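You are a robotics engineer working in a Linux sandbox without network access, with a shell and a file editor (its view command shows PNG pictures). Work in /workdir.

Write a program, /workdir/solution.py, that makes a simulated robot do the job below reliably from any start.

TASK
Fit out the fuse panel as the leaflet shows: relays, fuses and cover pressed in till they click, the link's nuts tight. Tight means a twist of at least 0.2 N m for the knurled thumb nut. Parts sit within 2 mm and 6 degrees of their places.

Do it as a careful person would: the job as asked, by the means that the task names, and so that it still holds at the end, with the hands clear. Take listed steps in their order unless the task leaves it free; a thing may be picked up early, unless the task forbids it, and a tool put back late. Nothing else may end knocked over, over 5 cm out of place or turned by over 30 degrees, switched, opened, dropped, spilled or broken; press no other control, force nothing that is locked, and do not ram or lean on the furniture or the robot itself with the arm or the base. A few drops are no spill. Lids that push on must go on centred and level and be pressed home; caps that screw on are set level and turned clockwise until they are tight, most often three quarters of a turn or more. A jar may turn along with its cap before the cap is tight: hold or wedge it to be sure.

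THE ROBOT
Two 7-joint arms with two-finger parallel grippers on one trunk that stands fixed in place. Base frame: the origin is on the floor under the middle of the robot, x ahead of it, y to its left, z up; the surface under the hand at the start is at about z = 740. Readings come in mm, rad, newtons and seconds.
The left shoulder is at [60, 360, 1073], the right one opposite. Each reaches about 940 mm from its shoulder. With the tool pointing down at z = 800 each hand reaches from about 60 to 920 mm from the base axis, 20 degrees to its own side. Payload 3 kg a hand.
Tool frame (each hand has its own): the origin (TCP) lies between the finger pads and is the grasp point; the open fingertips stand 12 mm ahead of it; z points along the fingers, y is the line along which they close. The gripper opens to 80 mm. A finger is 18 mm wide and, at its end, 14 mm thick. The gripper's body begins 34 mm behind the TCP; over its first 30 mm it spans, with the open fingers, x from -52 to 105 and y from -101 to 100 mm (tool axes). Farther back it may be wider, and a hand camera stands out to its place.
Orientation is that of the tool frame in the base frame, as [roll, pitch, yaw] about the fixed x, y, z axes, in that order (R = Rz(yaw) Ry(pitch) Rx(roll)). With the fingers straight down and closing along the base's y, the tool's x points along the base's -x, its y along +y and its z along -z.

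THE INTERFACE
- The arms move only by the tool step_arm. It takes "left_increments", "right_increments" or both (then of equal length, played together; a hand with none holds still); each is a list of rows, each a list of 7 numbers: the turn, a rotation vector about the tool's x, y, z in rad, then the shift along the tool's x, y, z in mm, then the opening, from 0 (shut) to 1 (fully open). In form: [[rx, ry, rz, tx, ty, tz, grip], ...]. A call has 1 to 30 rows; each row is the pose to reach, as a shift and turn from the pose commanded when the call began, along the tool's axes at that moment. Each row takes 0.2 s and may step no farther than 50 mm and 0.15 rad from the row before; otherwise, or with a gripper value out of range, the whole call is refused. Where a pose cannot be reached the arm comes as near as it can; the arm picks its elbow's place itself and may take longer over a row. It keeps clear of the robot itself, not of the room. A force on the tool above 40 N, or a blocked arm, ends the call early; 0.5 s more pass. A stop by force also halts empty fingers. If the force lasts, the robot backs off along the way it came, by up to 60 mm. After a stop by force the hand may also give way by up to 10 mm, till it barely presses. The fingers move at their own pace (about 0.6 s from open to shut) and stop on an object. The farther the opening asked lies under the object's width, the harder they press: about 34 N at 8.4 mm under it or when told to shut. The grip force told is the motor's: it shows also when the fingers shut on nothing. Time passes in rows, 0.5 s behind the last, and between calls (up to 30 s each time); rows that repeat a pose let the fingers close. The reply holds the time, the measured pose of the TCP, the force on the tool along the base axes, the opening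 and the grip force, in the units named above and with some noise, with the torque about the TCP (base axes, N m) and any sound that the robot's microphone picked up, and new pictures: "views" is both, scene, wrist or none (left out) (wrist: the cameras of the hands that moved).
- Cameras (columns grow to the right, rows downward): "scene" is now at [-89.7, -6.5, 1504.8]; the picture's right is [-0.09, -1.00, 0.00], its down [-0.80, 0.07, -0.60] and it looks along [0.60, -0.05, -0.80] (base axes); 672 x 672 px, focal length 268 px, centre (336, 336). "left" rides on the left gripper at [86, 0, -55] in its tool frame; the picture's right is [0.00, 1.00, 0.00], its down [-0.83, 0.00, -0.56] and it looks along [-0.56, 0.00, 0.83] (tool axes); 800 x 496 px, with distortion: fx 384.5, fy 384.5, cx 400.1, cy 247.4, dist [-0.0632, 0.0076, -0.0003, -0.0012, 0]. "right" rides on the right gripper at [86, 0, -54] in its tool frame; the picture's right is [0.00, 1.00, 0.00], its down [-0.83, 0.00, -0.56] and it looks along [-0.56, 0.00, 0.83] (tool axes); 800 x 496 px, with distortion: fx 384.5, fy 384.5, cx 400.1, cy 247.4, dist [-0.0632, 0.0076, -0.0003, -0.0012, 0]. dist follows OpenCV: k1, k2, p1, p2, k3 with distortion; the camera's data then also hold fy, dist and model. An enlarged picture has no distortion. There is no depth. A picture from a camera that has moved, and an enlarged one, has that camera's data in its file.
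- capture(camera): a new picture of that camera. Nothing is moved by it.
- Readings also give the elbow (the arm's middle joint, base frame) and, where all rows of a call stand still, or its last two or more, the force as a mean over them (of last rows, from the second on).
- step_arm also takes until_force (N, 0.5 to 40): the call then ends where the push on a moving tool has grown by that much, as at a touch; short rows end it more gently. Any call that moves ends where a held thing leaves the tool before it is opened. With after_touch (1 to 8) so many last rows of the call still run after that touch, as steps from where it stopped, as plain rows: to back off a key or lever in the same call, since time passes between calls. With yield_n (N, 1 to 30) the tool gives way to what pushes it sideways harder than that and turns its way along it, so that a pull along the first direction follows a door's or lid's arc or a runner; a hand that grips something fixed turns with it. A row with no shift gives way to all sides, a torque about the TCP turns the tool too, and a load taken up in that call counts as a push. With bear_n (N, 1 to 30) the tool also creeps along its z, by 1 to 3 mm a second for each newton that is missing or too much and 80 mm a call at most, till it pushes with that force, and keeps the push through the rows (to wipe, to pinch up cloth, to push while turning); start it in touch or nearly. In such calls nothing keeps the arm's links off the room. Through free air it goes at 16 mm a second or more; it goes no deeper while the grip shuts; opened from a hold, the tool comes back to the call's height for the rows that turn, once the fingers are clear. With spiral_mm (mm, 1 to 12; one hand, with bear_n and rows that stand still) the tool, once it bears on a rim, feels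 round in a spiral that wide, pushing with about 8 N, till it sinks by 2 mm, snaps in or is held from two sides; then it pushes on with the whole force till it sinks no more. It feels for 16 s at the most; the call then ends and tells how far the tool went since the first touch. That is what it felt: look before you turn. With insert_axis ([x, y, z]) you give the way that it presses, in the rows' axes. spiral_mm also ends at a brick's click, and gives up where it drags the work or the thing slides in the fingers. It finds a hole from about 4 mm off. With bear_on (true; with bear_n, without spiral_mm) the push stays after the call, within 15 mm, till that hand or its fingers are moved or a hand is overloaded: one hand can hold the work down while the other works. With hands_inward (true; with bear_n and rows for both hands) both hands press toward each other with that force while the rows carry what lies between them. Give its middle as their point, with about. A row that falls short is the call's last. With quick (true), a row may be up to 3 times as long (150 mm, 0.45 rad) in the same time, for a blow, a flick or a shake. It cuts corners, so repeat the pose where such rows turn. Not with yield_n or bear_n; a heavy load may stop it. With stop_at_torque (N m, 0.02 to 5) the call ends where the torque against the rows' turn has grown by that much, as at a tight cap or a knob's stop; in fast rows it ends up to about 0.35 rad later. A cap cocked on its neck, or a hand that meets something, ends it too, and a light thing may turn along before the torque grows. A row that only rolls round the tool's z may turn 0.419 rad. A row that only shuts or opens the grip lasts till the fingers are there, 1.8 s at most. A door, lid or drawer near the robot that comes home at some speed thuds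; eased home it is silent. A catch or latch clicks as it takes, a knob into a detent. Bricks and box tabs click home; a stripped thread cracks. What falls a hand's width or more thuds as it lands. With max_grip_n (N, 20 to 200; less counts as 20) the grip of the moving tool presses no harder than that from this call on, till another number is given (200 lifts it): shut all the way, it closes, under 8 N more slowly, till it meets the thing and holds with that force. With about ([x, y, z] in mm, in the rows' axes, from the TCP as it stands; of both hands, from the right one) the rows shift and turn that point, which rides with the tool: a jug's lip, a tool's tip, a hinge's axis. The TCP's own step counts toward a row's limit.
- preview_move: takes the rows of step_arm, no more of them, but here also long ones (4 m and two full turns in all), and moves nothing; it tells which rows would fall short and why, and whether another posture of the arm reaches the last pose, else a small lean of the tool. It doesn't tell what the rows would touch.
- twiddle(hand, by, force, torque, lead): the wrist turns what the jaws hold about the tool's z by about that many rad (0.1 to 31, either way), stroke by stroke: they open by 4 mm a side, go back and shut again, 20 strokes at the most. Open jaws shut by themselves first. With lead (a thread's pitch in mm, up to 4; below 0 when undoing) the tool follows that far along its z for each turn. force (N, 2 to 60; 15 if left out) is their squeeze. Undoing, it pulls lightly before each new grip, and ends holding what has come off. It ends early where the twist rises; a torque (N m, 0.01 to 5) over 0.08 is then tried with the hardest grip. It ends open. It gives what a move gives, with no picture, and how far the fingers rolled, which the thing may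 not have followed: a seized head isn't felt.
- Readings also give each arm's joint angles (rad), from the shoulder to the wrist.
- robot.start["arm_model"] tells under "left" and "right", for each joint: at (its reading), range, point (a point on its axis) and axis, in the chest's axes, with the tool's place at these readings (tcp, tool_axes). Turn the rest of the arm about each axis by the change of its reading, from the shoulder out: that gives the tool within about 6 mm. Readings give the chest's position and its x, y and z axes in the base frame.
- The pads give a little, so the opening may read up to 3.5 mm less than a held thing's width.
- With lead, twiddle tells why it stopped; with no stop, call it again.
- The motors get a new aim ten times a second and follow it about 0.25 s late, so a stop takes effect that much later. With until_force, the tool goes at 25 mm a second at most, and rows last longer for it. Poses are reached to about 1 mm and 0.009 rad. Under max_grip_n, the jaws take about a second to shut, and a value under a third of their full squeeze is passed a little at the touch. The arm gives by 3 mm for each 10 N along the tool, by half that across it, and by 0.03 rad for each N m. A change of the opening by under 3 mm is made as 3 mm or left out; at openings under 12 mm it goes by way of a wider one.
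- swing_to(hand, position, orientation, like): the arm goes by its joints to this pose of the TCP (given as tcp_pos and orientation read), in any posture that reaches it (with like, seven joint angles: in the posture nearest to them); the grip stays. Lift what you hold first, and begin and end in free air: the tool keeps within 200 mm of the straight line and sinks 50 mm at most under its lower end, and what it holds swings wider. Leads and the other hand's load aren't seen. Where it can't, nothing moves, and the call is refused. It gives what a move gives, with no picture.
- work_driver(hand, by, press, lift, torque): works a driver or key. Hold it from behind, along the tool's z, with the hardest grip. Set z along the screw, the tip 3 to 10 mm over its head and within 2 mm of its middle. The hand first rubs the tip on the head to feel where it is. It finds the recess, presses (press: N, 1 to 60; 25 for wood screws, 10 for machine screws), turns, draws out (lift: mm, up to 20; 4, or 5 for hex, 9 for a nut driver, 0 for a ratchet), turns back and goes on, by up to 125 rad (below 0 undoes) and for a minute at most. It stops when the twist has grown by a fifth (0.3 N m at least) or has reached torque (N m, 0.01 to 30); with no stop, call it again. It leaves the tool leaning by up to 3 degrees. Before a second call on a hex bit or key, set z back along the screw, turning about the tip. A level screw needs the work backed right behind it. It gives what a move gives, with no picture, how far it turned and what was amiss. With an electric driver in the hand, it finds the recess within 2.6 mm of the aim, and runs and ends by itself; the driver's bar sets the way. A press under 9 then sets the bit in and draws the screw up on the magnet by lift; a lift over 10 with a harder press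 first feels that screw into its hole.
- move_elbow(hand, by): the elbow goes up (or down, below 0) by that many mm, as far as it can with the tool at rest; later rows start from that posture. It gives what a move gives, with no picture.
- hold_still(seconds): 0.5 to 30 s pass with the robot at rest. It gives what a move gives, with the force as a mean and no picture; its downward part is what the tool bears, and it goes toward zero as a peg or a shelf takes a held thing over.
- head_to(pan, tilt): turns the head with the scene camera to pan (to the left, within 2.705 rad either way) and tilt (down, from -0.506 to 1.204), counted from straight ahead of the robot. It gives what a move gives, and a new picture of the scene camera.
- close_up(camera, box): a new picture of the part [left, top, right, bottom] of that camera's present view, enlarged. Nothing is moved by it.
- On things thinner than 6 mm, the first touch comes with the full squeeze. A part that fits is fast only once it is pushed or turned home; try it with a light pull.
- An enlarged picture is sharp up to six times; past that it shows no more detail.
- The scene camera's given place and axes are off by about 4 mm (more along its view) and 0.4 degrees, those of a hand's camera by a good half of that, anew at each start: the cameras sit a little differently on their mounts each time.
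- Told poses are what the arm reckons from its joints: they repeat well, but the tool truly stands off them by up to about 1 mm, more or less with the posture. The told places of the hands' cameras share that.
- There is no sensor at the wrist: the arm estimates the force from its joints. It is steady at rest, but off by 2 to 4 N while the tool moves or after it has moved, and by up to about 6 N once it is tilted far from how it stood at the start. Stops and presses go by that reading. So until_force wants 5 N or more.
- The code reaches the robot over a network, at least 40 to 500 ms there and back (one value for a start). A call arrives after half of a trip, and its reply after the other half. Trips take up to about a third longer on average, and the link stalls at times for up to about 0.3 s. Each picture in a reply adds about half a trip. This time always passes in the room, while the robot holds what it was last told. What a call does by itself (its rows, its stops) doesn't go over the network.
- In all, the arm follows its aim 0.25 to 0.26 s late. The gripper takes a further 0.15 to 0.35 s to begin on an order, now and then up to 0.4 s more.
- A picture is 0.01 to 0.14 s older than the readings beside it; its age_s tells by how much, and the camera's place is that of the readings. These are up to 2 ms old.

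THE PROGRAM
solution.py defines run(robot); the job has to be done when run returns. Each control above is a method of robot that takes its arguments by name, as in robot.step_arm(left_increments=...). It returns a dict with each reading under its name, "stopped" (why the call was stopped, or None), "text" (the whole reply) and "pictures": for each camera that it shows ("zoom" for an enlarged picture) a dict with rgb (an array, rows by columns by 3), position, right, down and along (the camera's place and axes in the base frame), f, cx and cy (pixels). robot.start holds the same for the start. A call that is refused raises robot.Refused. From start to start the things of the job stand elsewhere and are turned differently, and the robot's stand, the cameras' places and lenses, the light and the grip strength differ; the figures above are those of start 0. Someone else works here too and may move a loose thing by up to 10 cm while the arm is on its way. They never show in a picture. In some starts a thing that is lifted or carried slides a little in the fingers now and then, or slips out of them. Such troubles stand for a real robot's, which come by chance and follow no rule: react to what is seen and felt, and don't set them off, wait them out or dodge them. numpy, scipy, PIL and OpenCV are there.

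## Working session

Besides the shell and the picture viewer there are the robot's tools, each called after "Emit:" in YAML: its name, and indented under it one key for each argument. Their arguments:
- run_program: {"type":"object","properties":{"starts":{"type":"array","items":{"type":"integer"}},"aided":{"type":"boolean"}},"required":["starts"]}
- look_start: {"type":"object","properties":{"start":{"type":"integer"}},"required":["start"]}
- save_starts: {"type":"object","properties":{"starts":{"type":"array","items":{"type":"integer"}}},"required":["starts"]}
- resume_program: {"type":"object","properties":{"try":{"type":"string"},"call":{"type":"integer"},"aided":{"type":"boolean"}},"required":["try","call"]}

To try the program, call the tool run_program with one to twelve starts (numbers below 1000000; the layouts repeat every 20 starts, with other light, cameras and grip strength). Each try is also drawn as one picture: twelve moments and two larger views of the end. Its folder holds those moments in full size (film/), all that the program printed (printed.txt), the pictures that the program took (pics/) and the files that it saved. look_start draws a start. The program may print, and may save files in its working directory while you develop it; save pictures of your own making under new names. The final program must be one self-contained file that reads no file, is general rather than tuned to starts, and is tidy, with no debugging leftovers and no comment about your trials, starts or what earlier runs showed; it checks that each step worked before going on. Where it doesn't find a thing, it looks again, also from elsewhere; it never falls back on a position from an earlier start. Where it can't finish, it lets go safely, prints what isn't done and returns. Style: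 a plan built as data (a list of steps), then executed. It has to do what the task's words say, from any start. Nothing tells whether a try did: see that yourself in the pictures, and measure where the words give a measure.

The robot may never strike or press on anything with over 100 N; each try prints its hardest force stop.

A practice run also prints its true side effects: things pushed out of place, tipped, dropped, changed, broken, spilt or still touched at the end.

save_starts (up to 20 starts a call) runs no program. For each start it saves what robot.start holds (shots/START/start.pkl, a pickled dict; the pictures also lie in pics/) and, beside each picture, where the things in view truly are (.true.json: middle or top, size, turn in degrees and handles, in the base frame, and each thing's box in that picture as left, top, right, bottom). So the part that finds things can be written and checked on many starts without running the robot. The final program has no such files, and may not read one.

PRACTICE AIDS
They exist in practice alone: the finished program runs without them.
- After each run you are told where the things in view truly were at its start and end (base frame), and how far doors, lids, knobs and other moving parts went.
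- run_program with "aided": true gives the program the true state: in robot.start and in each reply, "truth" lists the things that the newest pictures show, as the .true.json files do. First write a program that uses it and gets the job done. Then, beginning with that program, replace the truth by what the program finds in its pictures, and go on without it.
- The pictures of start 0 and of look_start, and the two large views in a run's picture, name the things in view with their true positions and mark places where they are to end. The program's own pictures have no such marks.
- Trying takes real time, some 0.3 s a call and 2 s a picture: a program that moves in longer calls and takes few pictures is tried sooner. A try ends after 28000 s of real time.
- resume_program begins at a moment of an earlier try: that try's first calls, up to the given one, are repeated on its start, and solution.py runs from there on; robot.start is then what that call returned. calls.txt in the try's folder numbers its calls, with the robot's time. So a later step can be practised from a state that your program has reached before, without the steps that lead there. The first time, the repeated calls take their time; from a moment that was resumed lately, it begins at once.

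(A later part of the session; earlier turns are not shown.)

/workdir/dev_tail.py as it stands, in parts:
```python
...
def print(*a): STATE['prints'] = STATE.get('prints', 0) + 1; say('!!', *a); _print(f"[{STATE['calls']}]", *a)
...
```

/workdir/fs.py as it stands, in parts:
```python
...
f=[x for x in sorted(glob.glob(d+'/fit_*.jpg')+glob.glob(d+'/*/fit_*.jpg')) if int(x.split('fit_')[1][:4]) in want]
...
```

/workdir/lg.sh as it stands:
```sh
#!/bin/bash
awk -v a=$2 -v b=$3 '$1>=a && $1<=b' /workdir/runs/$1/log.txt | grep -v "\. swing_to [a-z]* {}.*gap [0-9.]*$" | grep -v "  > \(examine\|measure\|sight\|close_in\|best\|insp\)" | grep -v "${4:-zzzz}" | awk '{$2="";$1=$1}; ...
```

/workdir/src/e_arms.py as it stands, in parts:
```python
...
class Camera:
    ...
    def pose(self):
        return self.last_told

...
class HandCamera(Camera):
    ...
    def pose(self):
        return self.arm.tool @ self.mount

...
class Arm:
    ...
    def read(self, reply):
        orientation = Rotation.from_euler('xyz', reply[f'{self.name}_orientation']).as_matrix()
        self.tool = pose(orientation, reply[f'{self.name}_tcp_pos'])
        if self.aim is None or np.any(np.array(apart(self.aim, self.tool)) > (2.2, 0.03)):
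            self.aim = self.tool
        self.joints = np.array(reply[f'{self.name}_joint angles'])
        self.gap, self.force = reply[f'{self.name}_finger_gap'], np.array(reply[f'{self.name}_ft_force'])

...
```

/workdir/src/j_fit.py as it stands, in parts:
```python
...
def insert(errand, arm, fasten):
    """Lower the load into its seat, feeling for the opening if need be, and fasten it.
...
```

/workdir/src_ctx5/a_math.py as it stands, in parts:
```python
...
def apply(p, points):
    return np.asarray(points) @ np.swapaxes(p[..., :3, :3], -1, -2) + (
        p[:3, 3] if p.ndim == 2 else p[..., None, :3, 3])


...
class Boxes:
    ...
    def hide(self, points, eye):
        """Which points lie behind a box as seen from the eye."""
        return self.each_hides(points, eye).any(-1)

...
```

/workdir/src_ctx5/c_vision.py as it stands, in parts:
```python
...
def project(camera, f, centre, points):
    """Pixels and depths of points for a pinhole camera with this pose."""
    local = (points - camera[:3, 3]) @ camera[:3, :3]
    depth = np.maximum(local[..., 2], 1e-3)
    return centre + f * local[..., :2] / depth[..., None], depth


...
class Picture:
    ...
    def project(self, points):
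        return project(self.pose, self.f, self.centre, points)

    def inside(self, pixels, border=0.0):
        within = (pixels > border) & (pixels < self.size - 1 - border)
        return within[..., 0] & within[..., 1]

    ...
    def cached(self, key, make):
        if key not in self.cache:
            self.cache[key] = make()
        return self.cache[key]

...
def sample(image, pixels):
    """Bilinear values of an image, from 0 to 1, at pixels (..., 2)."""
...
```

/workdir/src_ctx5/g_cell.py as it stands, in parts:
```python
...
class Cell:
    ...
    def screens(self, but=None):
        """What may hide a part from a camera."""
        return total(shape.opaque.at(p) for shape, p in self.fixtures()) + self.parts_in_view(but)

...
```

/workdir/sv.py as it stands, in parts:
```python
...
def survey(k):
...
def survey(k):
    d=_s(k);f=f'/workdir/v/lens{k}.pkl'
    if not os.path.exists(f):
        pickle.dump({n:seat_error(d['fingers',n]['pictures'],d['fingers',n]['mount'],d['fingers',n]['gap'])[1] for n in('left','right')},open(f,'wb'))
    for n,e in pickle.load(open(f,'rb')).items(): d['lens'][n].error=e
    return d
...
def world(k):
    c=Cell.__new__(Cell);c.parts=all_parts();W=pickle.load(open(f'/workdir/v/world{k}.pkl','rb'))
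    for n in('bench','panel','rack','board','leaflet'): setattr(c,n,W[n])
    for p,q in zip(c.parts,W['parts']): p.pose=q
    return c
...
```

```bash
cd /workdir && cat src/c_vision2.py; sed -n 1,135p src/c_vision.py
```

```text
# ---------------------------------------------------------------- recognising the parts

def directions(count):
    """Unit vectors spread evenly over the sphere."""
    heights, angles = np.linspace(-1, 1, 2 * count + 1)[1::2], np.arange(count) * 2.399963
    return np.c_[np.sqrt(1 - heights ** 2) * np.cos(angles), np.sqrt(1 - heights ** 2) * np.sin(angles), heights]


def turn_onto(a, b):
    """The shortest turn that takes one direction to another."""
    axis = np.cross(a, b)
    axis = unit(axis) if np.linalg.norm(axis) > 1e-6 else unit(np.cross(a, [0.6, 0.8, 0.001]))
    return turn(axis * np.arccos(np.clip(np.dot(unit(a), unit(b)), -1, 1)))


def attitudes(ups, yaws, span=2 * PI):
    """Orientations that bring each of these directions of a part upward, at evenly spread headings."""
    return [turn(k * span / yaws * Z) @ turn_onto(unit(np.array(up, float)), Z) for up in ups for k in range(yaws)]


DICE = np.random.default_rng(0)
CUBE_TURNS = pose(Rotation.create_group('O').as_matrix())


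def centre_of(views, spot, radius):
    """The point near a spot on which the pictures' patches agree."""
    steps = np.linspace(-1, 1, 21)
    disc = np.array([p for p in itertools.product(steps, steps) if np.hypot(*p) <= 1])
    for _ in range(4):
        normal, pull = 0.02 * np.eye(3), 0.02 * spot
        for picture, likeness, _ in views:
            pixel, depth = picture.project(spot)
            pixels = pixel + disc * radius * picture.f / depth
            like = sample(likeness, pixels) * picture.inside(pixels)
            slant = (like @ pixels / (like.sum() + 1e-6) - picture.centre) / picture.f
            ray = unit(picture.pose[:3, :3] @ np.r_[slant, 1])
            across = (np.eye(3) - np.outer(ray, ray)) * like.mean() * picture.inside(pixels).mean() ** 6 * 4
            normal, pull = normal + across, pull + across @ picture.pose[:3, 3]
        spot = np.linalg.solve(normal, pull)
    return spot


def colour_share(kind, colour, place, pictures, screens):
    """How much of a part's body shows its colour in the pictures."""
    points = apply(place, np.array(list(itertools.product((-0.6, 0, 0.6), repeat=3))) * kind.body)
    likes = []
    for picture in pictures:
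        pixels = picture.project(points)[0]
        seen = picture.inside(pixels) & ~(screens + picture.robot_boxes).hide(points, picture.pose[:3, 3])
        likes += list(sample(picture.likeness(colour), pixels[seen]))
    return np.sum(likes) / (len(likes) + 3)


def distinct(fits, count):
    kept = []
    for one in fits:
        if len(kept) < count and all(np.any(np.array(apart(one.pose, other.pose)) > (3, 0.2)) for other in kept):
            kept.append(one)
    return kept


def shaken(p, by, count):
    """Poses strewn round this one by about `by` mm."""
    sixes = DICE.normal(size=(count, 6)) * by * np.repeat([1, 0.08], 3)
    return [shift(*six[:3]) @ p @ turn(six[3:]) for six in sixes]


def height_over(ground, shape, poses):
    return ground.distance(apply(poses, shape.solid.corners())).min(-1)


def recognise(kind, colour, spot, pictures, screens, ground):
    """The pose in which a part of this kind best explains the pictures round a spot."""
    guesses = [shift(*spot) @ attitude for attitude in kind.attitudes]
    lifted = [shift(*DICE.normal(0, 2.5, 2), 12) @ p for p in guesses]
    guesses += [raised(p, -above) for p, above in zip(lifted, height_over(ground, kind.shape, np.array(lifted)))]
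    fits = fit(kind.shape, guesses, pictures, screens, colour, windows=(8, 6, 5, 4, 3))
    fits = fit(kind.shape, [one.pose for one in distinct(fits, 20)], pictures, screens, colour)
    for attempt in range(4):
        guesses = [one.pose @ other_way for one in distinct(fits, 2) for other_way in kind.lookalikes]
        guesses += [p for one in distinct(fits, 4) for p in [one.pose] + shaken(one.pose, 2.5, 8)]
        fits = fit(kind.shape, guesses, pictures, screens, colour, windows=COARSE[2:])
        sunk = -height_over(ground, kind.shape, np.array([one.pose for one in fits]))
        fits = [fits[k] for k in np.argsort([-one.evidence for one in fits] * (1 - ramp(sunk, 4, 9)))]
        if not 0.3 + 0.08 * attempt < fits[0].support < 0.75 - 0.04 * attempt:
            break
    return fits[0]


def lid_places(pictures, half_x, half_y, frame, area, height, known, count=5):
    """Where the pictures show the four edges of a level rectangle: (score, pose), best first."""
    xs, ys = (np.arange(low, high, 1.0) for low, high in area)
    grid = apply(frame, np.stack(np.broadcast_arrays(xs[:, None], ys, height), -1).reshape(-1, 3))
    views = []
    for picture in pictures:
        pixels = picture.project(grid)[0].reshape(len(xs), -1, 2)
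        seen = sample(picture.free_of(known), pixels) * picture.inside(pixels, 6)
        tone = sample(picture.tone(1.5), pixels)
        slopes = [cv2.Sobel(tone, -1, *d) / 8 for d in ((0, 1), (1, 0))]
        views.append((seen.astype(np.float32), *((a * b).sum(-1) for a, b in itertools.combinations_with_replacement(slopes, 2))))
    seen = sum(view[0] for view in views)
    yaws, scores = np.arange(0, PI, 0.04), []
    reach = int(np.hypot(half_x, half_y) / 2) + 2
    for yaw in yaws:
        sides = []
        for angle, offset, half in ((yaw, half_x, half_y), (yaw + PI / 2, half_y, half_x)):
            c, s = np.cos(angle), np.sin(angle)
            edge = 0
            for weight, xx, xy, yy in views:
                across = np.float32(c * c) * xx + np.float32(2 * c * s) * xy + np.float32(s * s) * yy
                clear = np.maximum(5 * across - 4 * (xx + yy), 0) / (xx + yy + np.float32(0.006 ** 2))
                edge = edge + weight * cv2.dilate(clear, np.ones((3, 3)))
            edge = cv2.resize(edge / (seen + 0.5), None, fx=0.5, fy=0.5, interpolation=cv2.INTER_AREA)
            for side in (offset, -offset):
                steps = np.linspace(-half, half, 150)[:, None] * (-s, c) + side * np.array([c, s])
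                kernel = np.zeros((2 * reach + 1,) * 2, np.float32)
                np.add.at(kernel, tuple((steps / 2 + reach).round().astype(int).T), 1 / 150)
                sides.append(cv2.filter2D(edge, -1, kernel, borderType=cv2.BORDER_CONSTANT))
        scores.append(np.prod(np.array(sides) + 0.1, axis=0) ** 0.25 - 0.1)
    which, best = np.argmax(scores, axis=0), np.max(scores, axis=0)
    found = []
    for _ in range(count):
        i, j = np.unravel_index(best.argmax(), best.shape)
        spot = shift(xs[0] + 2 * i + 0.5, ys[0] + 2 * j + 0.5, height)
        found.append((best[i, j], frame @ spot @ turn(yaws[which[i, j]] * Z)))
        cv2.circle(best, (int(j), int(i)), 4, -1.0, -1)
    return found


# ---------------------------------------------------------------- pictures and model fitting

class Lens:
    """What has been learnt about one camera: its true seat on the mount and its colour cast."""

    def __init__(self):
        self.error = np.eye(4)
        self.balance = None

    def learn_cast(self, pictures):
        """Take the pale parts of these pictures, which are mostly bench, for neutral."""
        rgb = np.concatenate([picture.rgb[::8, ::8].reshape(-1, 3) for picture in pictures]).astype(np.float32) + 1
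        mix = rgb / rgb.mean(1, keepdims=True)
        pale = (np.ptp(mix, axis=1) < 0.25) & (rgb.mean(1) > 0.6 * np.median(rgb)) & (rgb.max(1) < 250)
        self.balance = 1 / np.median(mix[pale], axis=0) if pale.any() else np.ones(3, np.float32)


def told_pose(data):
    u, _, v = np.linalg.svd(np.c_[data['right'], data['down'], data['along']])
    return pose(u @ v, data['position'])


def project(camera, f, centre, points):
    """Pixels and depths of points for a pinhole camera with this pose."""
    local = (points - camera[:3, 3]) @ camera[:3, :3]
    depth = np.maximum(local[..., 2], 1e-3)
    return centre + f * local[..., :2] / depth[..., None], depth


def ramp(value, low, high):
    return np.clip((value - low) / (high - low), 0, 1)


class Picture:
    """An undistorted picture, its camera, and the parts of the robot that stood in its view."""

    def __init__(self, data, lens, robot_boxes, tool=None):
        self.rgb, self.lens, self.robot_boxes, self.tool = data['rgb'], lens, robot_boxes, tool
        self.told = told_pose(data)
        self.f, self.centre = data['f'], np.array([data['cx'], data['cy']])
        self.size = np.array(self.rgb.shape[1::-1])
        self.cache = {}

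    @property
    def pose(self):
        return self.told @ self.lens.error

    def project(self, points):
        return project(self.pose, self.f, self.centre, points)

    def inside(self, pixels, border=0.0):
        within = (pixels > border) & (pixels < self.size - 1 - border)
        return within[..., 0] & within[..., 1]

    def shows(self, point, border=10.0):
        return self.inside(self.project(point)[0], border)

    def free_of(self, boxes):
        """A mask that is empty where the robot or these boxes appear."""
        mask = np.full(self.rgb.shape[:2], 255, np.uint8)
        pixels, depth = self.project((boxes + self.robot_boxes).corners().reshape(-1, 8, 3))
        for corners in pixels[depth.min(1) > 5]:
            cv2.fillConvexPoly(mask, cv2.convexHull(corners.clip(-9999, 9999).astype(np.int32)), 0)
        return mask

    def cached(self, key, make):
        if key not in self.cache:
            self.cache[key] = make()
        return self.cache[key]

    def tone(self, blur):
        """Colours with the dark ones spread out, smoothed by `blur` pixels."""
        return self.cached(('tone', blur), lambda: cv2.GaussianBlur(TONE_CURVE[self.rgb], (0, 0), blur))

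    def grain(self, blur):
        def make():
            rows = self.tone(blur)[::4]
            return np.median(length(shares(rows[:, 2::4]) - shares(rows[:, :-2:4])))
        return self.cached(('grain', blur), make)

    def colours(self):
        """Hue in steps of two degrees, saturation, and brightness against that of the surroundings, all in bytes."""
        rgb = cv2.GaussianBlur(shares(self.rgb), (0, 0), 1.0) * self.lens.balance
        hue, saturation, value = cv2.split(cv2.cvtColor(rgb, cv2.COLOR_RGB2HSV))
        small = cv2.resize(value, None, fx=0.125, fy=0.125, interpolation=cv2.INTER_AREA)
        bright = np.maximum(small, np.percentile(small, 45))
        around = cv2.resize(cv2.GaussianBlur(bright, (0, 0), 14), tuple(self.size))
        return [cv2.convertScaleAbs(x) for x in (hue / 2, 255 * saturation, 128 * value / around)]

    def likeness(self, colour):
        """For each pixel, how much it looks like this colour."""
        if self.cache.get('colour') != colour:
            centre, width, saturations, values = COLOURS[colour]
            levels = np.arange(256)
            tables = [ramp(np.abs((2 * levels - centre + 180) % 360 - 180), width + 5, width)]
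            tables += [np.minimum(ramp(x, a, b), ramp(x, d, c))
                       for x, (a, b, c, d) in ((levels / 255, saturations), (levels / 128, values))]
            a, b, c = (cv2.LUT(x, table.astype(np.float32)) for x, table in zip(self.cached('colours', self.colours), tables))
            self.cache.update(colour=colour, likeness=cv2.convertScaleAbs(a * b * c, alpha=255))
        return self.cache['likeness']


TONE_CURVE = (65535 * (np.arange(256) / 255) ** 0.6).astype(np.uint16)
# Hue and its half width; then where saturation and brightness begin to fit, fit, cease to fit and no longer do.
COLOURS = {
    'green': (130, 25, (0.08, 0.25, 8, 9), (0.15, 0.3, 8, 9)),
    'yellow': (53, 10, (0.25, 0.5, 8, 9), (0.25, 0.5, 8, 9)),
    'orange': (23, 7, (0.45, 0.65, 8, 9), (0.25, 0.5, 8, 9)),
    'red': (2, 9, (0.25, 0.45, 8, 9), (0.15, 0.3, 8, 9)),
    'blue': (220, 14, (0.15, 0.35, 8, 9), (0.1, 0.2, 8, 9)),
    'black': (0, 180, (-2, -1, 0.35, 0.5), (-2, -1, 0.36, 0.52)),
    'grey': (0, 180, (-2, -1, 0.12, 0.25), (0.15, 0.28, 0.88, 1.02)),
    'wood': (34, 8, (0.15, 0.3, 0.6, 0.7), (0.3, 0.5, 8, 9)),
}


def shares(image):
    """An image's whole numbers as values from 0 to 1."""
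    return image * np.float32(1 / np.iinfo(image.dtype).max)


def sample(image, pixels):
    """Bilinear values of an image, from 0 to 1, at pixels (..., 2)."""
    flat = pixels.reshape(-1, 2)
    padded = np.zeros((len(flat) // 1024 * 1024 + 1024, 2), np.float32)
    padded[:len(flat)] = flat
    out = cv2.remap(image, padded.reshape(-1, 1024, 2), None, cv2.INTER_LINEAR, borderMode=cv2.BORDER_REPLICATE)
    return shares(out.reshape((-1,) + image.shape[2:])[:len(flat)].reshape(pixels.shape[:-1] + image.shape[2:]))


Outline = namedtuple('Outline', 'which points pixels normals depth weight rim tinted')


def outline(shape, poses, picture, screens, every=1):
    """The edge points of a shape (or every so many), at each of several poses, that the picture should show."""
```

```bash
cd /workdir && cat fs.py; ./lg.sh 020_start6 40 210 | grep "work_on\|terr\|pick_up\|look_for" | head -30; ./lg.sh 020_start2 185 230 | grep "work_on\|terr\|pick_up\|look_for" | head; python3 - <<'EOF'
import glob,cv2,numpy as np
ims=[]
for r,calls in (('020_start2',('0072','0076','0081','0220','0224')),('020_start6',('0048','0052','0158','0162'))):
    fs=sorted(glob.glob(f'/workdir/runs/{r}/fit_*inspect*.jpg'))
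    print([f[-22:] for f in fs[:8]])
EOF
```

```text
import sys,glob,cv2,numpy as np
d=glob.glob(f'runs/{sys.argv[1]}*')[0];want=[]
for t in sys.argv[2].split(','):
    a=t.split('-');want+=list(range(int(a[0]),int(a[-1])+1))
f=[x for x in sorted(glob.glob(d+'/fit_*.jpg')+glob.glob(d+'/*/fit_*.jpg')) if int(x.split('fit_')[1][:4]) in want]
n=int(sys.argv[3]) if len(sys.argv)>3 else 3
w=min(800,1500//n);h=w*5//8;ims=[]
for x in f:
    im=cv2.imread(x);s=min(w/im.shape[1],h/im.shape[0]);im=cv2.resize(im,None,fx=s,fy=s,interpolation=cv2.INTER_AREA);o=np.zeros((h,w,3),'u1');o[:im.shape[0],:im.shape[1]]=im[:h,:w]
    cv2.putText(o,x.split('/')[-1][4:-4],(3,15),0,0.5,(0,0,255),1);ims.append(o)
while len(ims)%n: ims.append(ims[0]*0)
cv2.imwrite('v/a.png',np.vstack([np.hstack(ims[i:i+n]) for i in range(0,len(ims),n)]))
43  > work_on black relay at (48, 84) on the panel
43  > pick_up
47  = [781.9 4.3 750.9] sup0.62/198 terr[88.9 63.5 -15.1]
50  = sup0.64/87 d[-0.1 -0.4 -0.1] a0.008 terr[88.8 63. -15.2]
55  = h0 in tool[-11.8 0.1 9.6] up[-0.99, 0.01, 0.16] gap27.2 lag0.2 sup0.64/73 terr[88.5 63.1 39.9]
59  = h0 in tool[-11.7 -0. 9.6] up[-0.99, 0.0, 0.15] gap27.2 lag0.3 sup0.63/74 terr[-131.8 38. 89.9]
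61  = sup0.39/47 d[-0. 0.9 0.4] a0.014 terr[-131.8 38.6 90.1]
68  = h1 in tool[0.7 -0.1 13.3] up[0.01, 0.01, -1.0] gap23.2 lag0.5 sup0.56/62 terr[-132.1 38.5 90.2]
70  = h1 in tool[0.7 0. 13.3] up[0.01, 0.01, -1.0] gap23.2 lag1.3 sup0.54/62 terr[-9.9 -99.1 39.3]
73  = h1 in tool[0.6 0. 13.3] up[0.01, 0.01, -1.0] gap23.2 lag0.9 sup0.55/62 terr[-11.5 -99.9 22.5]
112  > work_on blue relay at (48, 36) on the panel
112  > pick_up
117  = [489.5 -60.7 753.9] sup0.83/198 terr[-0.4 0.8 -1.1]
120  = sup0.83/87 d[0.6 -0. 0. ] a0.010 terr[0.2 0.7 -1.2]
125  = h0 in tool[-12.3 0.1 8.7] up[-1.0, 0.0, -0.02] gap27.2 lag0.5 sup0.78/77 terr[0.2 -0.5 -1. ]
129  = h0 in tool[-11.7 0.1 8.3] up[-1.0, 0.0, 0.01] gap27.2 lag0.5 sup0.78/80 terr[-1. -1. 0.1]
131  = sup0.79/39 d[-1.1 0.2 -0.5] a0.015 terr[-1.2 0.1 -0.7]
138  = h1 in tool[0.5 0.1 13.6] up[-0.0, -0.0, -1.0] gap23.2 lag1.6 sup0.85/61 terr[0.3 0.6 -0.2]
141  = h1 in tool[0.7 0.1 13.4] up[0.0, -0.0, -1.0] gap23.2 lag1.3 sup0.80/62 terr[0.1 -0.2 -0.9]
144  = h1 in tool[0.6 0.1 13.6] up[0.01, -0.0, -1.0] gap23.2 lag1.1 sup0.80/62 terr[0.4 -0.4 -0.6]
153  > work_on grey relay at (48, -12) on the panel
153  > pick_up
157  = [687. -57.3 770.1] sup0.75/99 terr[9. 98.7 -3.4]
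160  = sup0.74/50 d[0.1 0.2 0. ] a0.003 terr[9. 98.8 -3.4]
165  = h1 in tool[-7.5 -0.2 13.5] up[-0.0, 0.01, -1.0] gap23.2 lag1.0 sup0.56/58 terr[8.8 99.7 51.6]
168  = h1 in tool[-7.3 -0.2 13.4] up[-0.0, 0.0, -1.0] gap23.2 lag1.1 sup0.59/57 terr[-0.8 -97. 38.2]
171  = h1 in tool[-7.4 -0.2 13.4] up[0.0, 0.0, -1.0] gap23.2 lag1.1 sup0.57/57 terr[-0.9 -97. 20.2]
210  > work_on black relay at (48, 84) on the panel
210  > work_on blue relay at (48, 36) on the panel
210  > work_on grey relay at (48, -12) on the panel
185  > work_on grey relay at (48, -12) on the panel
185  > look_for grey relay
207  = (array([696.9, 190.5, 751.1]), [1.0, -0.0, 0.0]) terr[64.8 194.5 -16.9]
207  > pick_up
211  = [696.4 189.7 750.6] sup0.60/193 terr[64.3 193.7 -17.4]
214  = sup0.59/87 d[0.8 0.3 -0. ] a0.002 terr[65.1 194. -17.4]
219  = h0 in tool[-8.4 -0. 12.4] up[-1.0, -0.0, 0.03] gap27.2 lag0.6 sup0.58/78 terr[65.1 193.7 37.5]
222  = h0 in tool[-8.1 -0. 12.3] up[-1.0, -0.0, 0.03] gap27.2 lag0.9 sup0.66/76 terr[-137.1 80.9 104. ]
224  = sup0.70/38 d[0.7 1. 0.2] a0.022 terr[-136.4 82.3 103.8]
['2/fit_0072_inspect.jpg', '/fit_0072_inspect1.jpg', '2/fit_0144_inspect.jpg', '/fit_0144_inspect1.jpg', '2/fit_0163_inspect.jpg', '/fit_0163_inspect1.jpg', '2/fit_0211_inspect.jpg', '/fit_0211_inspect1.jpg']
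['6/fit_0047_inspect.jpg', '/fit_0047_inspect1.jpg', '6/fit_0117_inspect.jpg', '/fit_0117_inspect1.jpg', '6/fit_0157_inspect.jpg', '/fit_0157_inspect1.jpg', '6/fit_0214_inspect.jpg', '/fit_0214_inspect1.jpg']
```

```bash
cd /workdir && python3 - <<'EOF'
import glob,cv2,numpy as np
ims=[]
for f in ['2/fit_0072_inspect.jpg','2/fit_0072_inspect1.jpg','2/fit_0211_inspect.jpg','2/fit_0211_inspect1.jpg','6/fit_0047_inspect.jpg','6/fit_0047_inspect1.jpg','6/fit_0157_inspect.jpg','6/fit_0157_inspect1.jpg']:
    im=cv2.imread('runs/020_start'+f);im=cv2.resize(im,(375,232),interpolation=cv2.INTER_AREA);cv2.putText(im,f,(3,15),0,0.5,(0,0,255),1);ims.append(im)
cv2.imwrite('v/a.png',np.vstack([np.hstack(ims[:4]),np.hstack(ims[4:])]))
EOF
sed -n 135,320p src/c_vision.py
```

```text
    """The edge points of a shape (or every so many), at each of several poses, that the picture should show."""
    eye = picture.pose[:3, 3]
    eyes = apply(inverse(poses), eye[None])[:, 0]
    sight = unit(eyes[:, None] - shape.points)
    a, b = dot(sight, shape.first), dot(sight, shape.second)
    rim = (a > 0) != (b > 0)
    weight = np.where(rim, 1.0, shape.crease * (np.minimum(a, b) > 0.12))
    weight = weight * np.sqrt(1 - np.minimum(dot(sight, shape.tangents) ** 2, 1))
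    which, k = np.nonzero((weight > 0.15) & (np.arange(len(shape.points)) % every == 0))
    rim, weight = rim[which, k], weight[which, k]
    corner = shape.first[k] + shape.second[k]
    out = unit(np.cross(shape.tangents[k], sight[which, k]))
    out *= np.where(dot(out, corner) < 0, -1, 1)[:, None]
    local = shape.points[k] + shape.radius[k, None] * np.where(rim[:, None], out, unit(corner))
    points = np.einsum('nij,nj->ni', poses[which, :3, :3], local) + poses[which, :3, 3]
    pixels, depth = picture.project(points)
    keep = picture.inside(pixels, 5)
    keep[keep] = ~shape.opaque.hide(local[keep], eyes[which[keep]])
    screens = screens + picture.robot_boxes
    near = screens.grown(shape.size + 1).each_hides(poses[:, :3, 3], eye).any(0)
    keep[keep] = ~screens[near].hide(points[keep], eye)
    along = np.einsum('nij,nj->ni', poses[which, :3, :3], shape.tangents[k])
    outward = np.einsum('nij,nj->ni', poses[which, :3, :3], out)
    normals = unit(picture.project(points + 0.1 * along)[0] - pixels)[:, ::-1] * (1, -1)
    normals *= np.where(dot(picture.project(points + 0.1 * outward)[0] - pixels, normals) < 0, -1, 1)[:, None]
    return Outline(*(x[keep] for x in (which, points, pixels, normals, depth, weight, rim, shape.tinted[k])))


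def nearest_edges(picture, line, offsets, window, colour):
    """Search across each outline point for the picture's edge: how far off (pixels) and how clear it is."""
    reach = max(2.0, window * picture.f / np.median(line.depth))
    step = max(0.5, reach / 8)
    blur = 0.8 if step < 1.2 else 1.5 if step < 2.5 else 3.0
    span = max(1, int(round(0.9 / step)))
    count = int(np.ceil(reach / step)) + span + 1
    steps = np.arange(-count, count + 1) * step
    normals = line.normals.astype(np.float32)[:, None]
    across = np.float32(line.pixels + offsets)[:, None] + normals * np.float32(steps)[:, None]
    along = normals[..., ::-1] * np.float32([2.2 * blur, -2.2 * blur])
    abreast = (-0.5, 0.5) if window >= 3 else (-1, 0, 1)
    profile = sum(sample(picture.tone(blur), across + k * along) for k in abreast) / len(abreast)
    slope = length(profile[:, 2 * span:] - profile[:, :-2 * span])
    steps = steps[span + 1:-span - 1]
    before, middle, after = slope[:, :-2], slope[:, 1:-1], slope[:, 2:]
    floor = 0.008 + 1.5 * picture.grain(blur)
    clear = middle ** 2 / (middle ** 2 + floor ** 2) * (middle > before) * (middle >= after)
    if colour is not None:
        like = picture.likeness(colour)
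        depth = normals * np.float32(2.5 + 1.2 * step)
        centres = across[:, span + 1:-span - 1]
        within, beyond = sample(like, centres - depth), sample(like, centres + depth)
        fits = np.where(line.rim[:, None], within * (1 - 0.6 * beyond), np.maximum(within, beyond))
        clear = clear * np.where(line.tinted[:, None], 0.45 + 0.55 * fits, 1 - 0.5 * np.minimum(within, beyond))
    best = (clear * middle ** 0.3 * np.exp(-0.5 * (steps / (0.6 * reach)) ** 2)).argmax(1)
    a, b, c, clear = (x[np.arange(len(best)), best] for x in (before, middle, after, clear))
    return steps[best] + step * np.clip(0.5 * (a - c) / np.minimum(a - 2 * b + c, -1e-9), -1, 1), clear, reach


def edge_rates(picture, line, origins):
    """How many pixels each outline point moves across its edge for a shift of it, and for a turn about an origin."""
    slant = (line.pixels - picture.centre) / picture.f
    rates = np.c_[line.normals, -dot(line.normals, slant)] * (picture.f / line.depth)[:, None]
    rates = rates @ picture.pose[:3, :3].T
    return np.c_[rates, np.cross(line.points - origins, rates)]


Fit = namedtuple('Fit', 'pose support evidence amount')
FREE = (30, 30, 30, 1, 1, 1)
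FLAT = (30, 30, 0.02, 1e-4, 1e-4, 1)
COARSE, FINE = (4, 4, 3, 2, 1.5, 1, 0.7, 0.5), (1.5, 1, 0.7, 0.5, 0.35)


def fit(shape, guesses, pictures, screens=Boxes(), colour=None, windows=COARSE, freedom=FREE, axes=np.eye(3),
        slop=0.5):
    """Pull each guessed pose onto the pictures' edges; returns the fits, the best first.

    `freedom` is how far a pose may stray along and about `axes`. Every picture may sit
    `slop` mm off, since the arm's idea of its pose changes with its posture.
    A fit's amount is how much of its edges should show, its support the share of them
    that was found, and its evidence what speaks for it less what speaks against it.
    """
    poses = np.reshape(guesses, (-1, 4, 4)).copy()
    n, size = len(poses), 6 + 2 * len(pictures)
    state = np.zeros((n, size))
    spread = np.r_[freedom, [slop] * (size - 6)]
    for window in tuple(windows) + (None,):
        normal, pull = np.tile(np.diag(spread ** -2.0), (n, 1, 1)), -state / spread ** 2
        found, total = np.zeros(n), np.zeros(n)
        for index, picture in enumerate(pictures):
            line = outline(shape, poses, picture, screens, 2 if (window or 0) >= 3 and n > 8 else 1)
            if not len(line.which):
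                continue
            scale = picture.f / np.median(line.depth)
            columns = np.r_[:6, 6 + 2 * index, 7 + 2 * index]
            off, clear, reach = nearest_edges(picture, line, state[line.which][:, columns[6:]] * scale,
                                              window or 0.5, colour)
            tolerance = max(0.9, 0.3 * scale)
            found += np.bincount(line.which, line.weight * clear * np.exp(-0.5 * (off / tolerance) ** 2), n)
            total += np.bincount(line.which, line.weight, n)
            rates = edge_rates(picture, line, poses[line.which, :3, 3])
            rates = np.c_[rates[:, :3] @ axes, rates[:, 3:] @ axes, line.normals * scale]
            weight = line.weight * clear / (1 + (off / (0.35 * reach)) ** 2) / (0.5 + 0.2 * reach) ** 2
            bounds = np.searchsorted(line.which, np.arange(n + 1))
            for k in range(n):
                rows = slice(bounds[k], bounds[k + 1])
                weighted = rates[rows].T * weight[rows]
                normal[k][np.ix_(columns, columns)] += weighted @ rates[rows]
                pull[k, columns] += weighted @ off[rows]
        if window is not None:
            damping = np.diag(np.r_[[1 / window ** 2] * 3, [(shape.size / 2 / window) ** 2] * 3, np.zeros(size - 6)])
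            change = np.linalg.solve(normal + 0.5 * damping, pull[..., None])[..., 0]
            state += change
            poses[:, :3, 3] += change[:, :3] @ axes.T
            poses[:, :3, :3] = Rotation.from_rotvec(change[:, 3:6] @ axes.T).as_matrix() @ poses[:, :3, :3]
    fits = [Fit(p, f / (t + 5), f - 0.35 * t, t) for p, f, t in zip(poses, found, total)]
    return sorted(fits, key=lambda one: -one.evidence)


CELL = 2.5


Patches = namedtuple('Patches', 'picture like free')


def patches(pictures, colour, known=Boxes(), outlined=False):
    """Where the pictures show a colour, known things apart; `outlined` leaves out shadows, which have no sharp rim."""
    found = []
    for picture in pictures:
        like, free = picture.likeness(colour), picture.free_of(known)
        if outlined:
            tone = cv2.GaussianBlur(shares(picture.tone(0.8)) @ np.full(3, 1 / 3, np.float32), (0, 0), 0.9)
            detail = np.abs(tone - cv2.GaussianBlur(tone, (0, 0), 1.5))
            sharp = cv2.erode((detail > 0.003 + 3 * np.median(detail[::3, ::3])) * free, np.ones((2, 2)))
            reach = 14 * picture.f / max(100, (picture.pose[2, 3] - BENCH_HEIGHT) / 0.85)
            outside = cv2.distanceTransform((sharp == 0).astype(np.uint8), cv2.DIST_L2, 5) > reach
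            like = like * (cv2.distanceTransform((~outside).astype(np.uint8), cv2.DIST_L2, 5) > reach)
        found.append(Patches(picture, like, free))
    return found


def top_view(views, frame, area, height):
    """A level map of how much each place looks like the patches' colour, and of how well it was seen at all."""
    xs, ys = (np.arange(low, high, CELL) for low, high in area)
    grid = apply(frame, np.stack(np.broadcast_arrays(xs[:, None], ys, height), -1).reshape(-1, 3))
    like, seen = np.zeros((2, len(grid)), np.float32)
    for view in views:
        pixels = view.picture.project(grid)[0]
        within = view.picture.inside(pixels)
        weight = sample(view.free, pixels[within])
        like[within] += weight * sample(view.like, pixels[within])
        seen[within] += weight
    often = np.minimum(seen / min(2, len(views)), 1) ** 2
    return (like / (seen + 0.05)).reshape(len(xs), -1), often.reshape(len(xs), -1)


def mean_over(patch, image):
    return cv2.filter2D(image, -1, (patch / patch.sum()).astype(np.float32), borderType=cv2.BORDER_CONSTANT)


def places(views, footprint, frame, area, heights, yaws=(0.0,), count=4, rim=14.0):
    """Where a patch with this footprint stands out from its surroundings: (score, pose), best first."""
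    size = np.linalg.norm(footprint.corners()[:, :2], axis=1).max()
    steps = np.arange(-int((size + rim) / CELL), int((size + rim) / CELL) + 1) * CELL
    around = np.stack(np.broadcast_arrays(steps[:, None], steps, 0.0), -1)
    flat = Boxes(pose(footprint.poses[:, :3, :3], footprint.poses[:, :3, 3] * (1, 1, 0)), footprint.halves)
    outside = [flat.at(turn(yaw * Z)).distance(around) for yaw in yaws]
    scores = []
    for height in heights:
        like, seen = top_view(views, frame, area, height)
        for distance in outside:
            within, beyond = distance <= 0, (distance > 0.5 * rim) & (distance < rim)
            scores.append(mean_over(within, like * seen) / (mean_over(within, seen) + 0.2)
                          - (mean_over(beyond, like * seen) + 0.05) / (mean_over(beyond, seen) + 0.1))
    which, best = np.argmax(scores, axis=0), np.max(scores, axis=0)
    found = []
    for _ in range(count):
        i, j = np.unravel_index(best.argmax(), best.shape)
        level, yaw = divmod(which[i, j], len(yaws))
        spot = shift(area[0][0] + i * CELL, area[1][0] + j * CELL, heights[level])
        found.append((best[i, j], frame @ spot @ turn(yaws[yaw] * Z)))
        cv2.circle(best, (int(j), int(i)), int(max(22, 0.3 * size) / CELL), -1.0, -1)
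    return found
```

View /workdir/v/a.png

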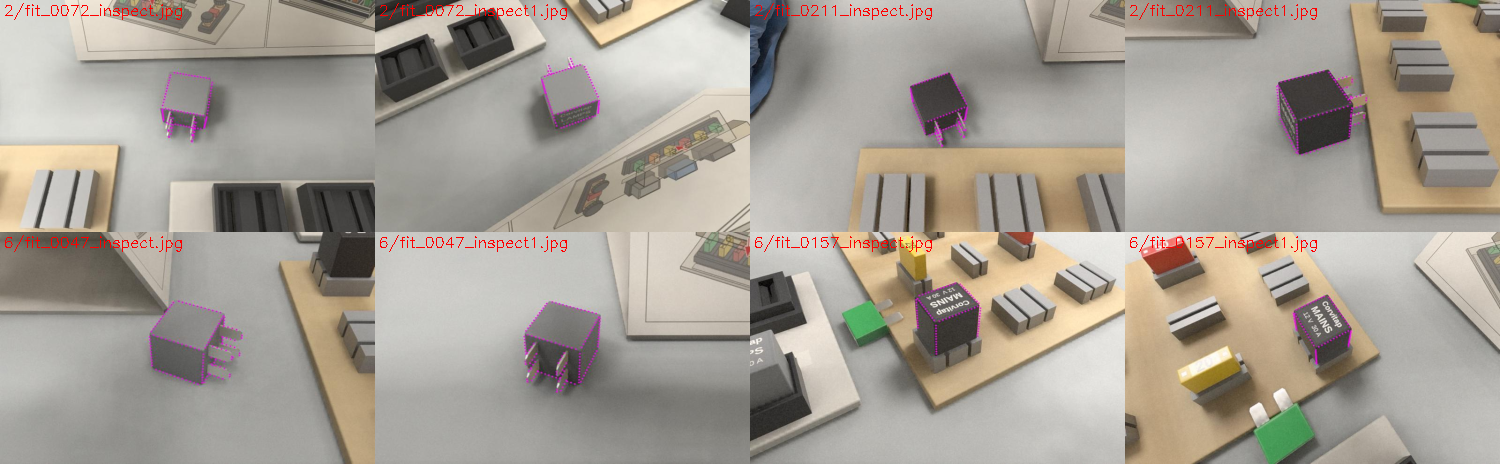

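```bash
cd /workdir && export OMP_NUM_THREADS=1 OPENBLAS_NUM_THREADS=1; cat > t14.py <<'EOF'
exec(open('sv.py').read())
def shades(kind, place, pictures, screens):
    up = np.argmax(np.abs(place[2, :3]))
    grid = np.array(list(itertools.product(np.linspace(-0.8, 0.8, 7), repeat=2)))
    points = apply(place, np.insert(grid, up, np.sign(place[2, up]), axis=1) * kind.body)
    out=[]
    for picture in pictures:
        pixels = picture.project(points)[0]
        seen = picture.inside(pixels) & ~(screens + picture.robot_boxes).hide(points, picture.pose[:3, 3])
        if seen.sum()>10: out.append(np.percentile(2*sample(picture.cached('colours',picture.colours)[2], pixels[seen]),40))
    return out
for k in map(int,sys.argv[1:]):
    d=survey(k);c=world(k);s=''
    for i in (0,2):
        part=c.parts[i]
        if part.pose is None: continue
        v=shades(part.kind,part.pose,d['left']+d['mid'],c.screens(but=part))
        s+=f" {part.colour} up{abs(part.pose[2,:3]).max():.2f} {np.median(v):.2f} [{min(v):.2f} {max(v):.2f}] n{len(v)}"
    print(k,s);sys.stdout.flush()
EOF
python3 t14.py 0 1 2 3 4 5 6 7 8 9 & python3 t14.py 10 11 12 13 14 15 16 17 18 19; wait
```

```text
0  black up1.00 0.28 [0.27 0.32] n3 grey up1.00 0.83 [0.79 0.84] n3
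10  black up1.00 0.29 [0.27 0.34] n5 grey up0.96 0.77 [0.65 0.82] n6
1  black up1.00 0.28 [0.27 0.32] n4 grey up1.00 0.78 [0.75 0.80] n3
11  black up0.96 0.27 [0.25 0.29] n4 grey up0.98 0.75 [0.71 0.81] n4
2  black up1.00 0.28 [0.27 0.37] n3 grey up1.00 0.78 [0.75 0.84] n4
12  black up1.00 0.27 [0.26 0.31] n5 grey up1.00 0.78 [0.75 0.78] n3
3  black up1.00 0.30 [0.27 0.33] n3 grey up1.00 0.81 [0.75 0.85] n3
13  black up1.00 0.28 [0.28 0.38] n3 grey up0.99 0.79 [0.67 0.86] n5
4  black up0.96 0.28 [0.24 0.37] n5 grey up1.00 0.84 [0.80 0.85] n3
14  black up1.00 0.29 [0.27 0.29] n3 grey up1.00 0.79 [0.65 0.82] n5
5  black up1.00 0.28 [0.27 0.29] n3 grey up1.00 0.81 [0.79 0.86] n3
15  black up1.00 0.32 [0.27 0.32] n4 grey up1.00 0.82 [0.70 0.90] n5
6  black up1.00 0.34 [0.27 0.43] n6 grey up1.00 0.77 [0.75 0.79] n3
16  black up1.00 0.31 [0.29 0.42] n4 grey up1.00 0.76 [0.72 0.83] n6
7  black up1.00 0.27 [0.26 0.31] n4 grey up1.00 0.78 [0.77 0.82] n5
17  black up1.00 0.27 [0.27 0.27] n2 grey up1.00 0.81 [0.76 0.82] n3
8  black up0.99 0.29 [0.27 0.35] n4 grey up1.00 0.83 [0.73 0.85] n3
18  black up1.00 0.35 [0.27 0.38] n5 grey up1.00 0.81 [0.77 0.83] n3
9  black up0.97 0.25 [0.24 0.35] n3 grey up1.00 0.81 [0.75 0.84] n5
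19  black up1.00 0.28 [0.27 0.35] n5 grey up0.98 0.75 [0.66 0.83] n6
```

```bash
cd /workdir && ./lg.sh 020_start4 428 452 | head -50; grep -n "STOP\|stopped" runs/020_start4/log.txt | sed -n '/ 43[0-9] /p' | head; grep -n "^43[5-9]\|^ *43[5-9]" runs/020_start4/calls.txt | cut -c1-330
```

```text
428  . right {uf: 7.0} [527.3 -228.3 773.9] F [-0.4 -0.9 1.7] gap 18.1 stopped in row 4 (right hand): TOUCH
429  . right {bear: 4} [527.4 -228.2 773.9] F [-1. -1. 4.] gap 18.1
430  . right {bear: 4} [527.4 -228.2 773.9] F [-0.9 -1.1 4. ] gap 18.1
431  . right {bear: 1} [527.3 -228.3 774.2] F [-0.2 -0.5 0.6] gap 18.1
431  = fast True felt 0.2
432  . right [527.3 -228.3 774.2] F [-0.2 -0.5 0.8] gap 26.1
433  . right [527.8 -228.5 819.6] F [-0.8 -1.4 -0.5] gap 26.1
433  aimerr [0.1 -0.1 0.4] 0.002
433  > height_over_seat right red battery link
434  = [529.7 -140.3 738.7] yaw-0.12 sup0.88/174
435  = -0.08607868102205884 sup0.76/109
435  > work_on red battery link at (0, -88) on the panel
435  > work_on red battery link at (0, -88) on the panel
435  > work_on red battery link at (0, -88) on the panel
435  > work_on black thumb nut at (30, -88) on the panel
435  = black thumb nut right h0 cost0.1 tilt0.03 genes[-0.01, 0.01, -1.65, 1.23, 1.0, 0.0, -0.0, 0.0, 6.42] at[421.5 -457.1 762.8]
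435  > pick_up
437  . swing_to right [381.3 -343.5 829.7] F [-0.2 0.3 -2.1] gap 26.1 the right wrist leant on something, up to 22 N stopped (right hand): the arm was blocked; the commanded pose is now the measured o
437  !! black thumb nut at (30, -88) on the panel: the right arm was stopped: stopped (right hand): the arm was blocked; the commanded pose is now the measured one
437  = black thumb nut right h0 cost0.1 tilt0.02 genes[-0.0, -0.09, -1.45, -2.85, 0.0, 0.0, -0.0, 0.0, 7.28] at[421.6 -457.1 762.6]
437  > pick_up
438  . right {uf: 20} [380.8 -343.6 833.7] F [-0.1 0.8 -2.7] gap 26.1 the right wrist leant on something, up to 19 N stopped in row 1 (right hand): the arm was blocked (hand on something outside); the
439  . right {uf: 20} [381. -343.2 878.3] F [0.7 0.9 -1.8] gap 26.1 the right wrist leant on something, up to 12 N
439  aimerr [0.2 0.4 -0.4] 0.002
440  . right {uf: 20} [380.9 -343. 923. ] F [1.2 0.7 -2.1] gap 26.1 the right wrist leant on something, up to 16 N
440  aimerr [-0.1 0.2 -0.3] 0.002
441  . right {uf: 20} [381.4 -342.7 956.5] F [1.6 1.5 -3.2] gap 26.1 the right forearm leant on something, up to 14 N stopped in row 2 (right hand): the arm was blocked (forearm on something outside);
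442  . right {uf: 20} [381.1 -342.8 961.7] F [0.7 0. -2.2] gap 26.1 the right forearm leant on something, up to 37 N hardest press of base, trunk or arm so far: 36 N stopped in row 1 (right hand): the
443  . right {uf: 20} [380.5 -343. 1006.4] F [0.8 1.5 -3. ] gap 26.1 hardest press of base, trunk or arm so far: 36 N
443  aimerr [-0.6 -0.2 -0.3] 0.000
444  . right {uf: 20} [379.7 -342.8 1051.3] F [0.3 1.5 -1.4] gap 26.1 the right wrist leant on something, up to 7 N hardest press of base, trunk or arm so far: 36 N
444  aimerr [-0.8 0.2 -0.1] 0.004
445  . right {uf: 20} [378.8 -342.6 1096.6] F [0.1 1.5 -1.8] gap 26.1 the right wrist leant on something, up to 23 N hardest press of base, trunk or arm so far: 36 N
445  aimerr [-0.9 0.2 0.3] 0.004
446  . right {uf: 20} [378.5 -333.8 1118.9] F [0.9 0.5 -1.2] gap 26.1 the right forearm leant on something, up to 18 N hardest press of base, trunk or arm so far: 36 N stopped in row 2 (right hand): t
447  . right {uf: 20} [378.1 -334.4 1163.7] F [-0.7 1. -2.5] gap 26.1 the right forearm leant on something, up to 14 N hardest press of base, trunk or arm so far: 36 N
447  aimerr [-0.4 -0.6 -0.2] 0.002
448  . right {uf: 20} [377.9 -333.6 1184.7] F [0.3 0.5 -2.7] gap 26.1 the right forearm leant on something, up to 18 N hardest press of base, trunk or arm so far: 36 N stopped in row 2 (right hand): t
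449  . right {uf: 20} [377.9 -333.9 1229.2] F [2.1 0.6 -1.9] gap 26.1 the right forearm leant on something, up to 22 N hardest press of base, trunk or arm so far: 36 N
449  aimerr [0. -0.3 -0.5] 0.003
450  . right {uf: 20} [377.8 -333.8 1253.7] F [0.9 0.2 -1.5] gap 26.1 the right forearm leant on something, up to 13 N hardest press of base, trunk or arm so far: 36 N stopped in row 2 (right hand): t
451  . right {uf: 20} [378. -334.3 1297.6] F [0.3 0.9 -1.5] gap 26.1 the right forearm leant on something, up to 19 N hardest press of base, trunk or arm so far: 36 N
451  aimerr [0.2 -0.5 -1.1] 0.002
452  . right {uf: 20} [377.5 -334.3 1331.7] F [-0.1 0.9 -1.5] gap 26.1 the right forearm leant on something, up to 13 N hardest press of base, trunk or arm so far: 36 N stopped in row 2 (right hand): 
744: 437   760        . swing_to right {} [ 381.3 -343.5  829.7] F [-0.2  0.3 -2.1] gap 26.1 the right wrist leant on something, up to 22 N stopped (right hand): the arm was blocked; the commanded pose is now the measured one
745: 437   760    !! black thumb nut at (30, -88) on the panel: the right arm was stopped: stopped (right hand): the arm was blocked; the commanded pose is now the measured one
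750: 438   763        . step_arm right {'until_force': 20} [ 380.8 -343.6  833.7] F [-0.1  0.8 -2.7] gap 26.1 the right wrist leant on something, up to 19 N stopped in row 1 (right hand): the arm was blocked (hand on something outside); the commanded pose is now the measured one
435:435 757.1 s swing_to
436:436 759.8 s swing_to
437:437 762.8 s step_arm
438:438 765.4 s step_arm
439:439 767.9 s step_arm
```

```bash
cd /workdir && awk '$1>=452 && $1<=480' runs/020_start4/log.txt | grep "\. " | cut -c1-150 | awk 'NR%4==0'; python3 -c "
import glob
print([f.split('/')[-1] for f in sorted(glob.glob('runs/020_start4/film/*'))])
import cv2
im=cv2.imread('runs/020_start4/film.png');print(im.shape)
cv2.imwrite('v/a.png',cv2.resize(im,None,fx=1400/im.shape[1],fy=1400/im.shape[1],interpolation=cv2.INTER_AREA))
"
```

```text
 454   801          aimerr [ 0.  -0.3 -0.4] 0.000
 457   809        . step_arm right {'until_force': 20} [ 377.9 -336.6 1555. ] F [ 1.8  0.1 -2. ] gap 26.1 hardest press of base, trunk or arm so far: 
 460   815        . step_arm right {'until_force': 20} [ 377.8 -336.4 1613.3] F [ 0.5  1.4 -0.8] gap 26.1 hardest press of base, trunk or arm so far: 
 463   818        . step_arm right {'until_force': 20} [ 378.1 -336.1 1613.2] F [ 0.7  1.  -0.2] gap 26.1 hardest press of base, trunk or arm so far: 
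 465   820        . step_arm right {'until_force': 20} [ 378.1 -336.1 1613.2] F [ 0.8  1.  -0.2] gap 26.1 hardest press of base, trunk or arm so far: 
 467   822        . step_arm right {'until_force': 20} [ 378.1 -336.1 1613.2] F [ 0.7  1.  -0.2] gap 26.1 hardest press of base, trunk or arm so far: 
 469   824        . step_arm right {'until_force': 20} [ 378.1 -336.1 1613.2] F [ 0.7  0.9 -0.2] gap 26.1 hardest press of base, trunk or arm so far: 
 471   826        . step_arm right {'until_force': 20} [ 378.1 -336.1 1613.2] F [ 0.8  1.  -0.2] gap 26.1 hardest press of base, trunk or arm so far: 
 473   828        . step_arm right {'until_force': 20} [ 378.1 -336.1 1613.2] F [ 0.8  1.  -0.1] gap 26.1 hardest press of base, trunk or arm so far: 
 475   830        . step_arm right {'until_force': 20} [ 378.1 -336.1 1613.2] F [ 0.7  0.9 -0.2] gap 26.1 hardest press of base, trunk or arm so far: 
 477   832        . step_arm right {'until_force': 20} [ 378.1 -336.1 1613.2] F [ 0.7  0.9 -0.2] gap 26.1 hardest press of base, trunk or arm so far: 
 479   835        . step_arm right {'until_force': 20} [ 378.1 -336.1 1613.2] F [ 0.8  1.  -0.2] gap 26.1 hardest press of base, trunk or arm so far: 
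['00_0s.png', '01_63s.png', '02_130s.png', '03_167s.png', '04_244s.png', '05_340s.png', '06_472s.png', '07_646s.png', '08_886s.png', '09_1036s.png', '10_1209s.png', '11_1355s.png']
(1000, 1280, 3)
```

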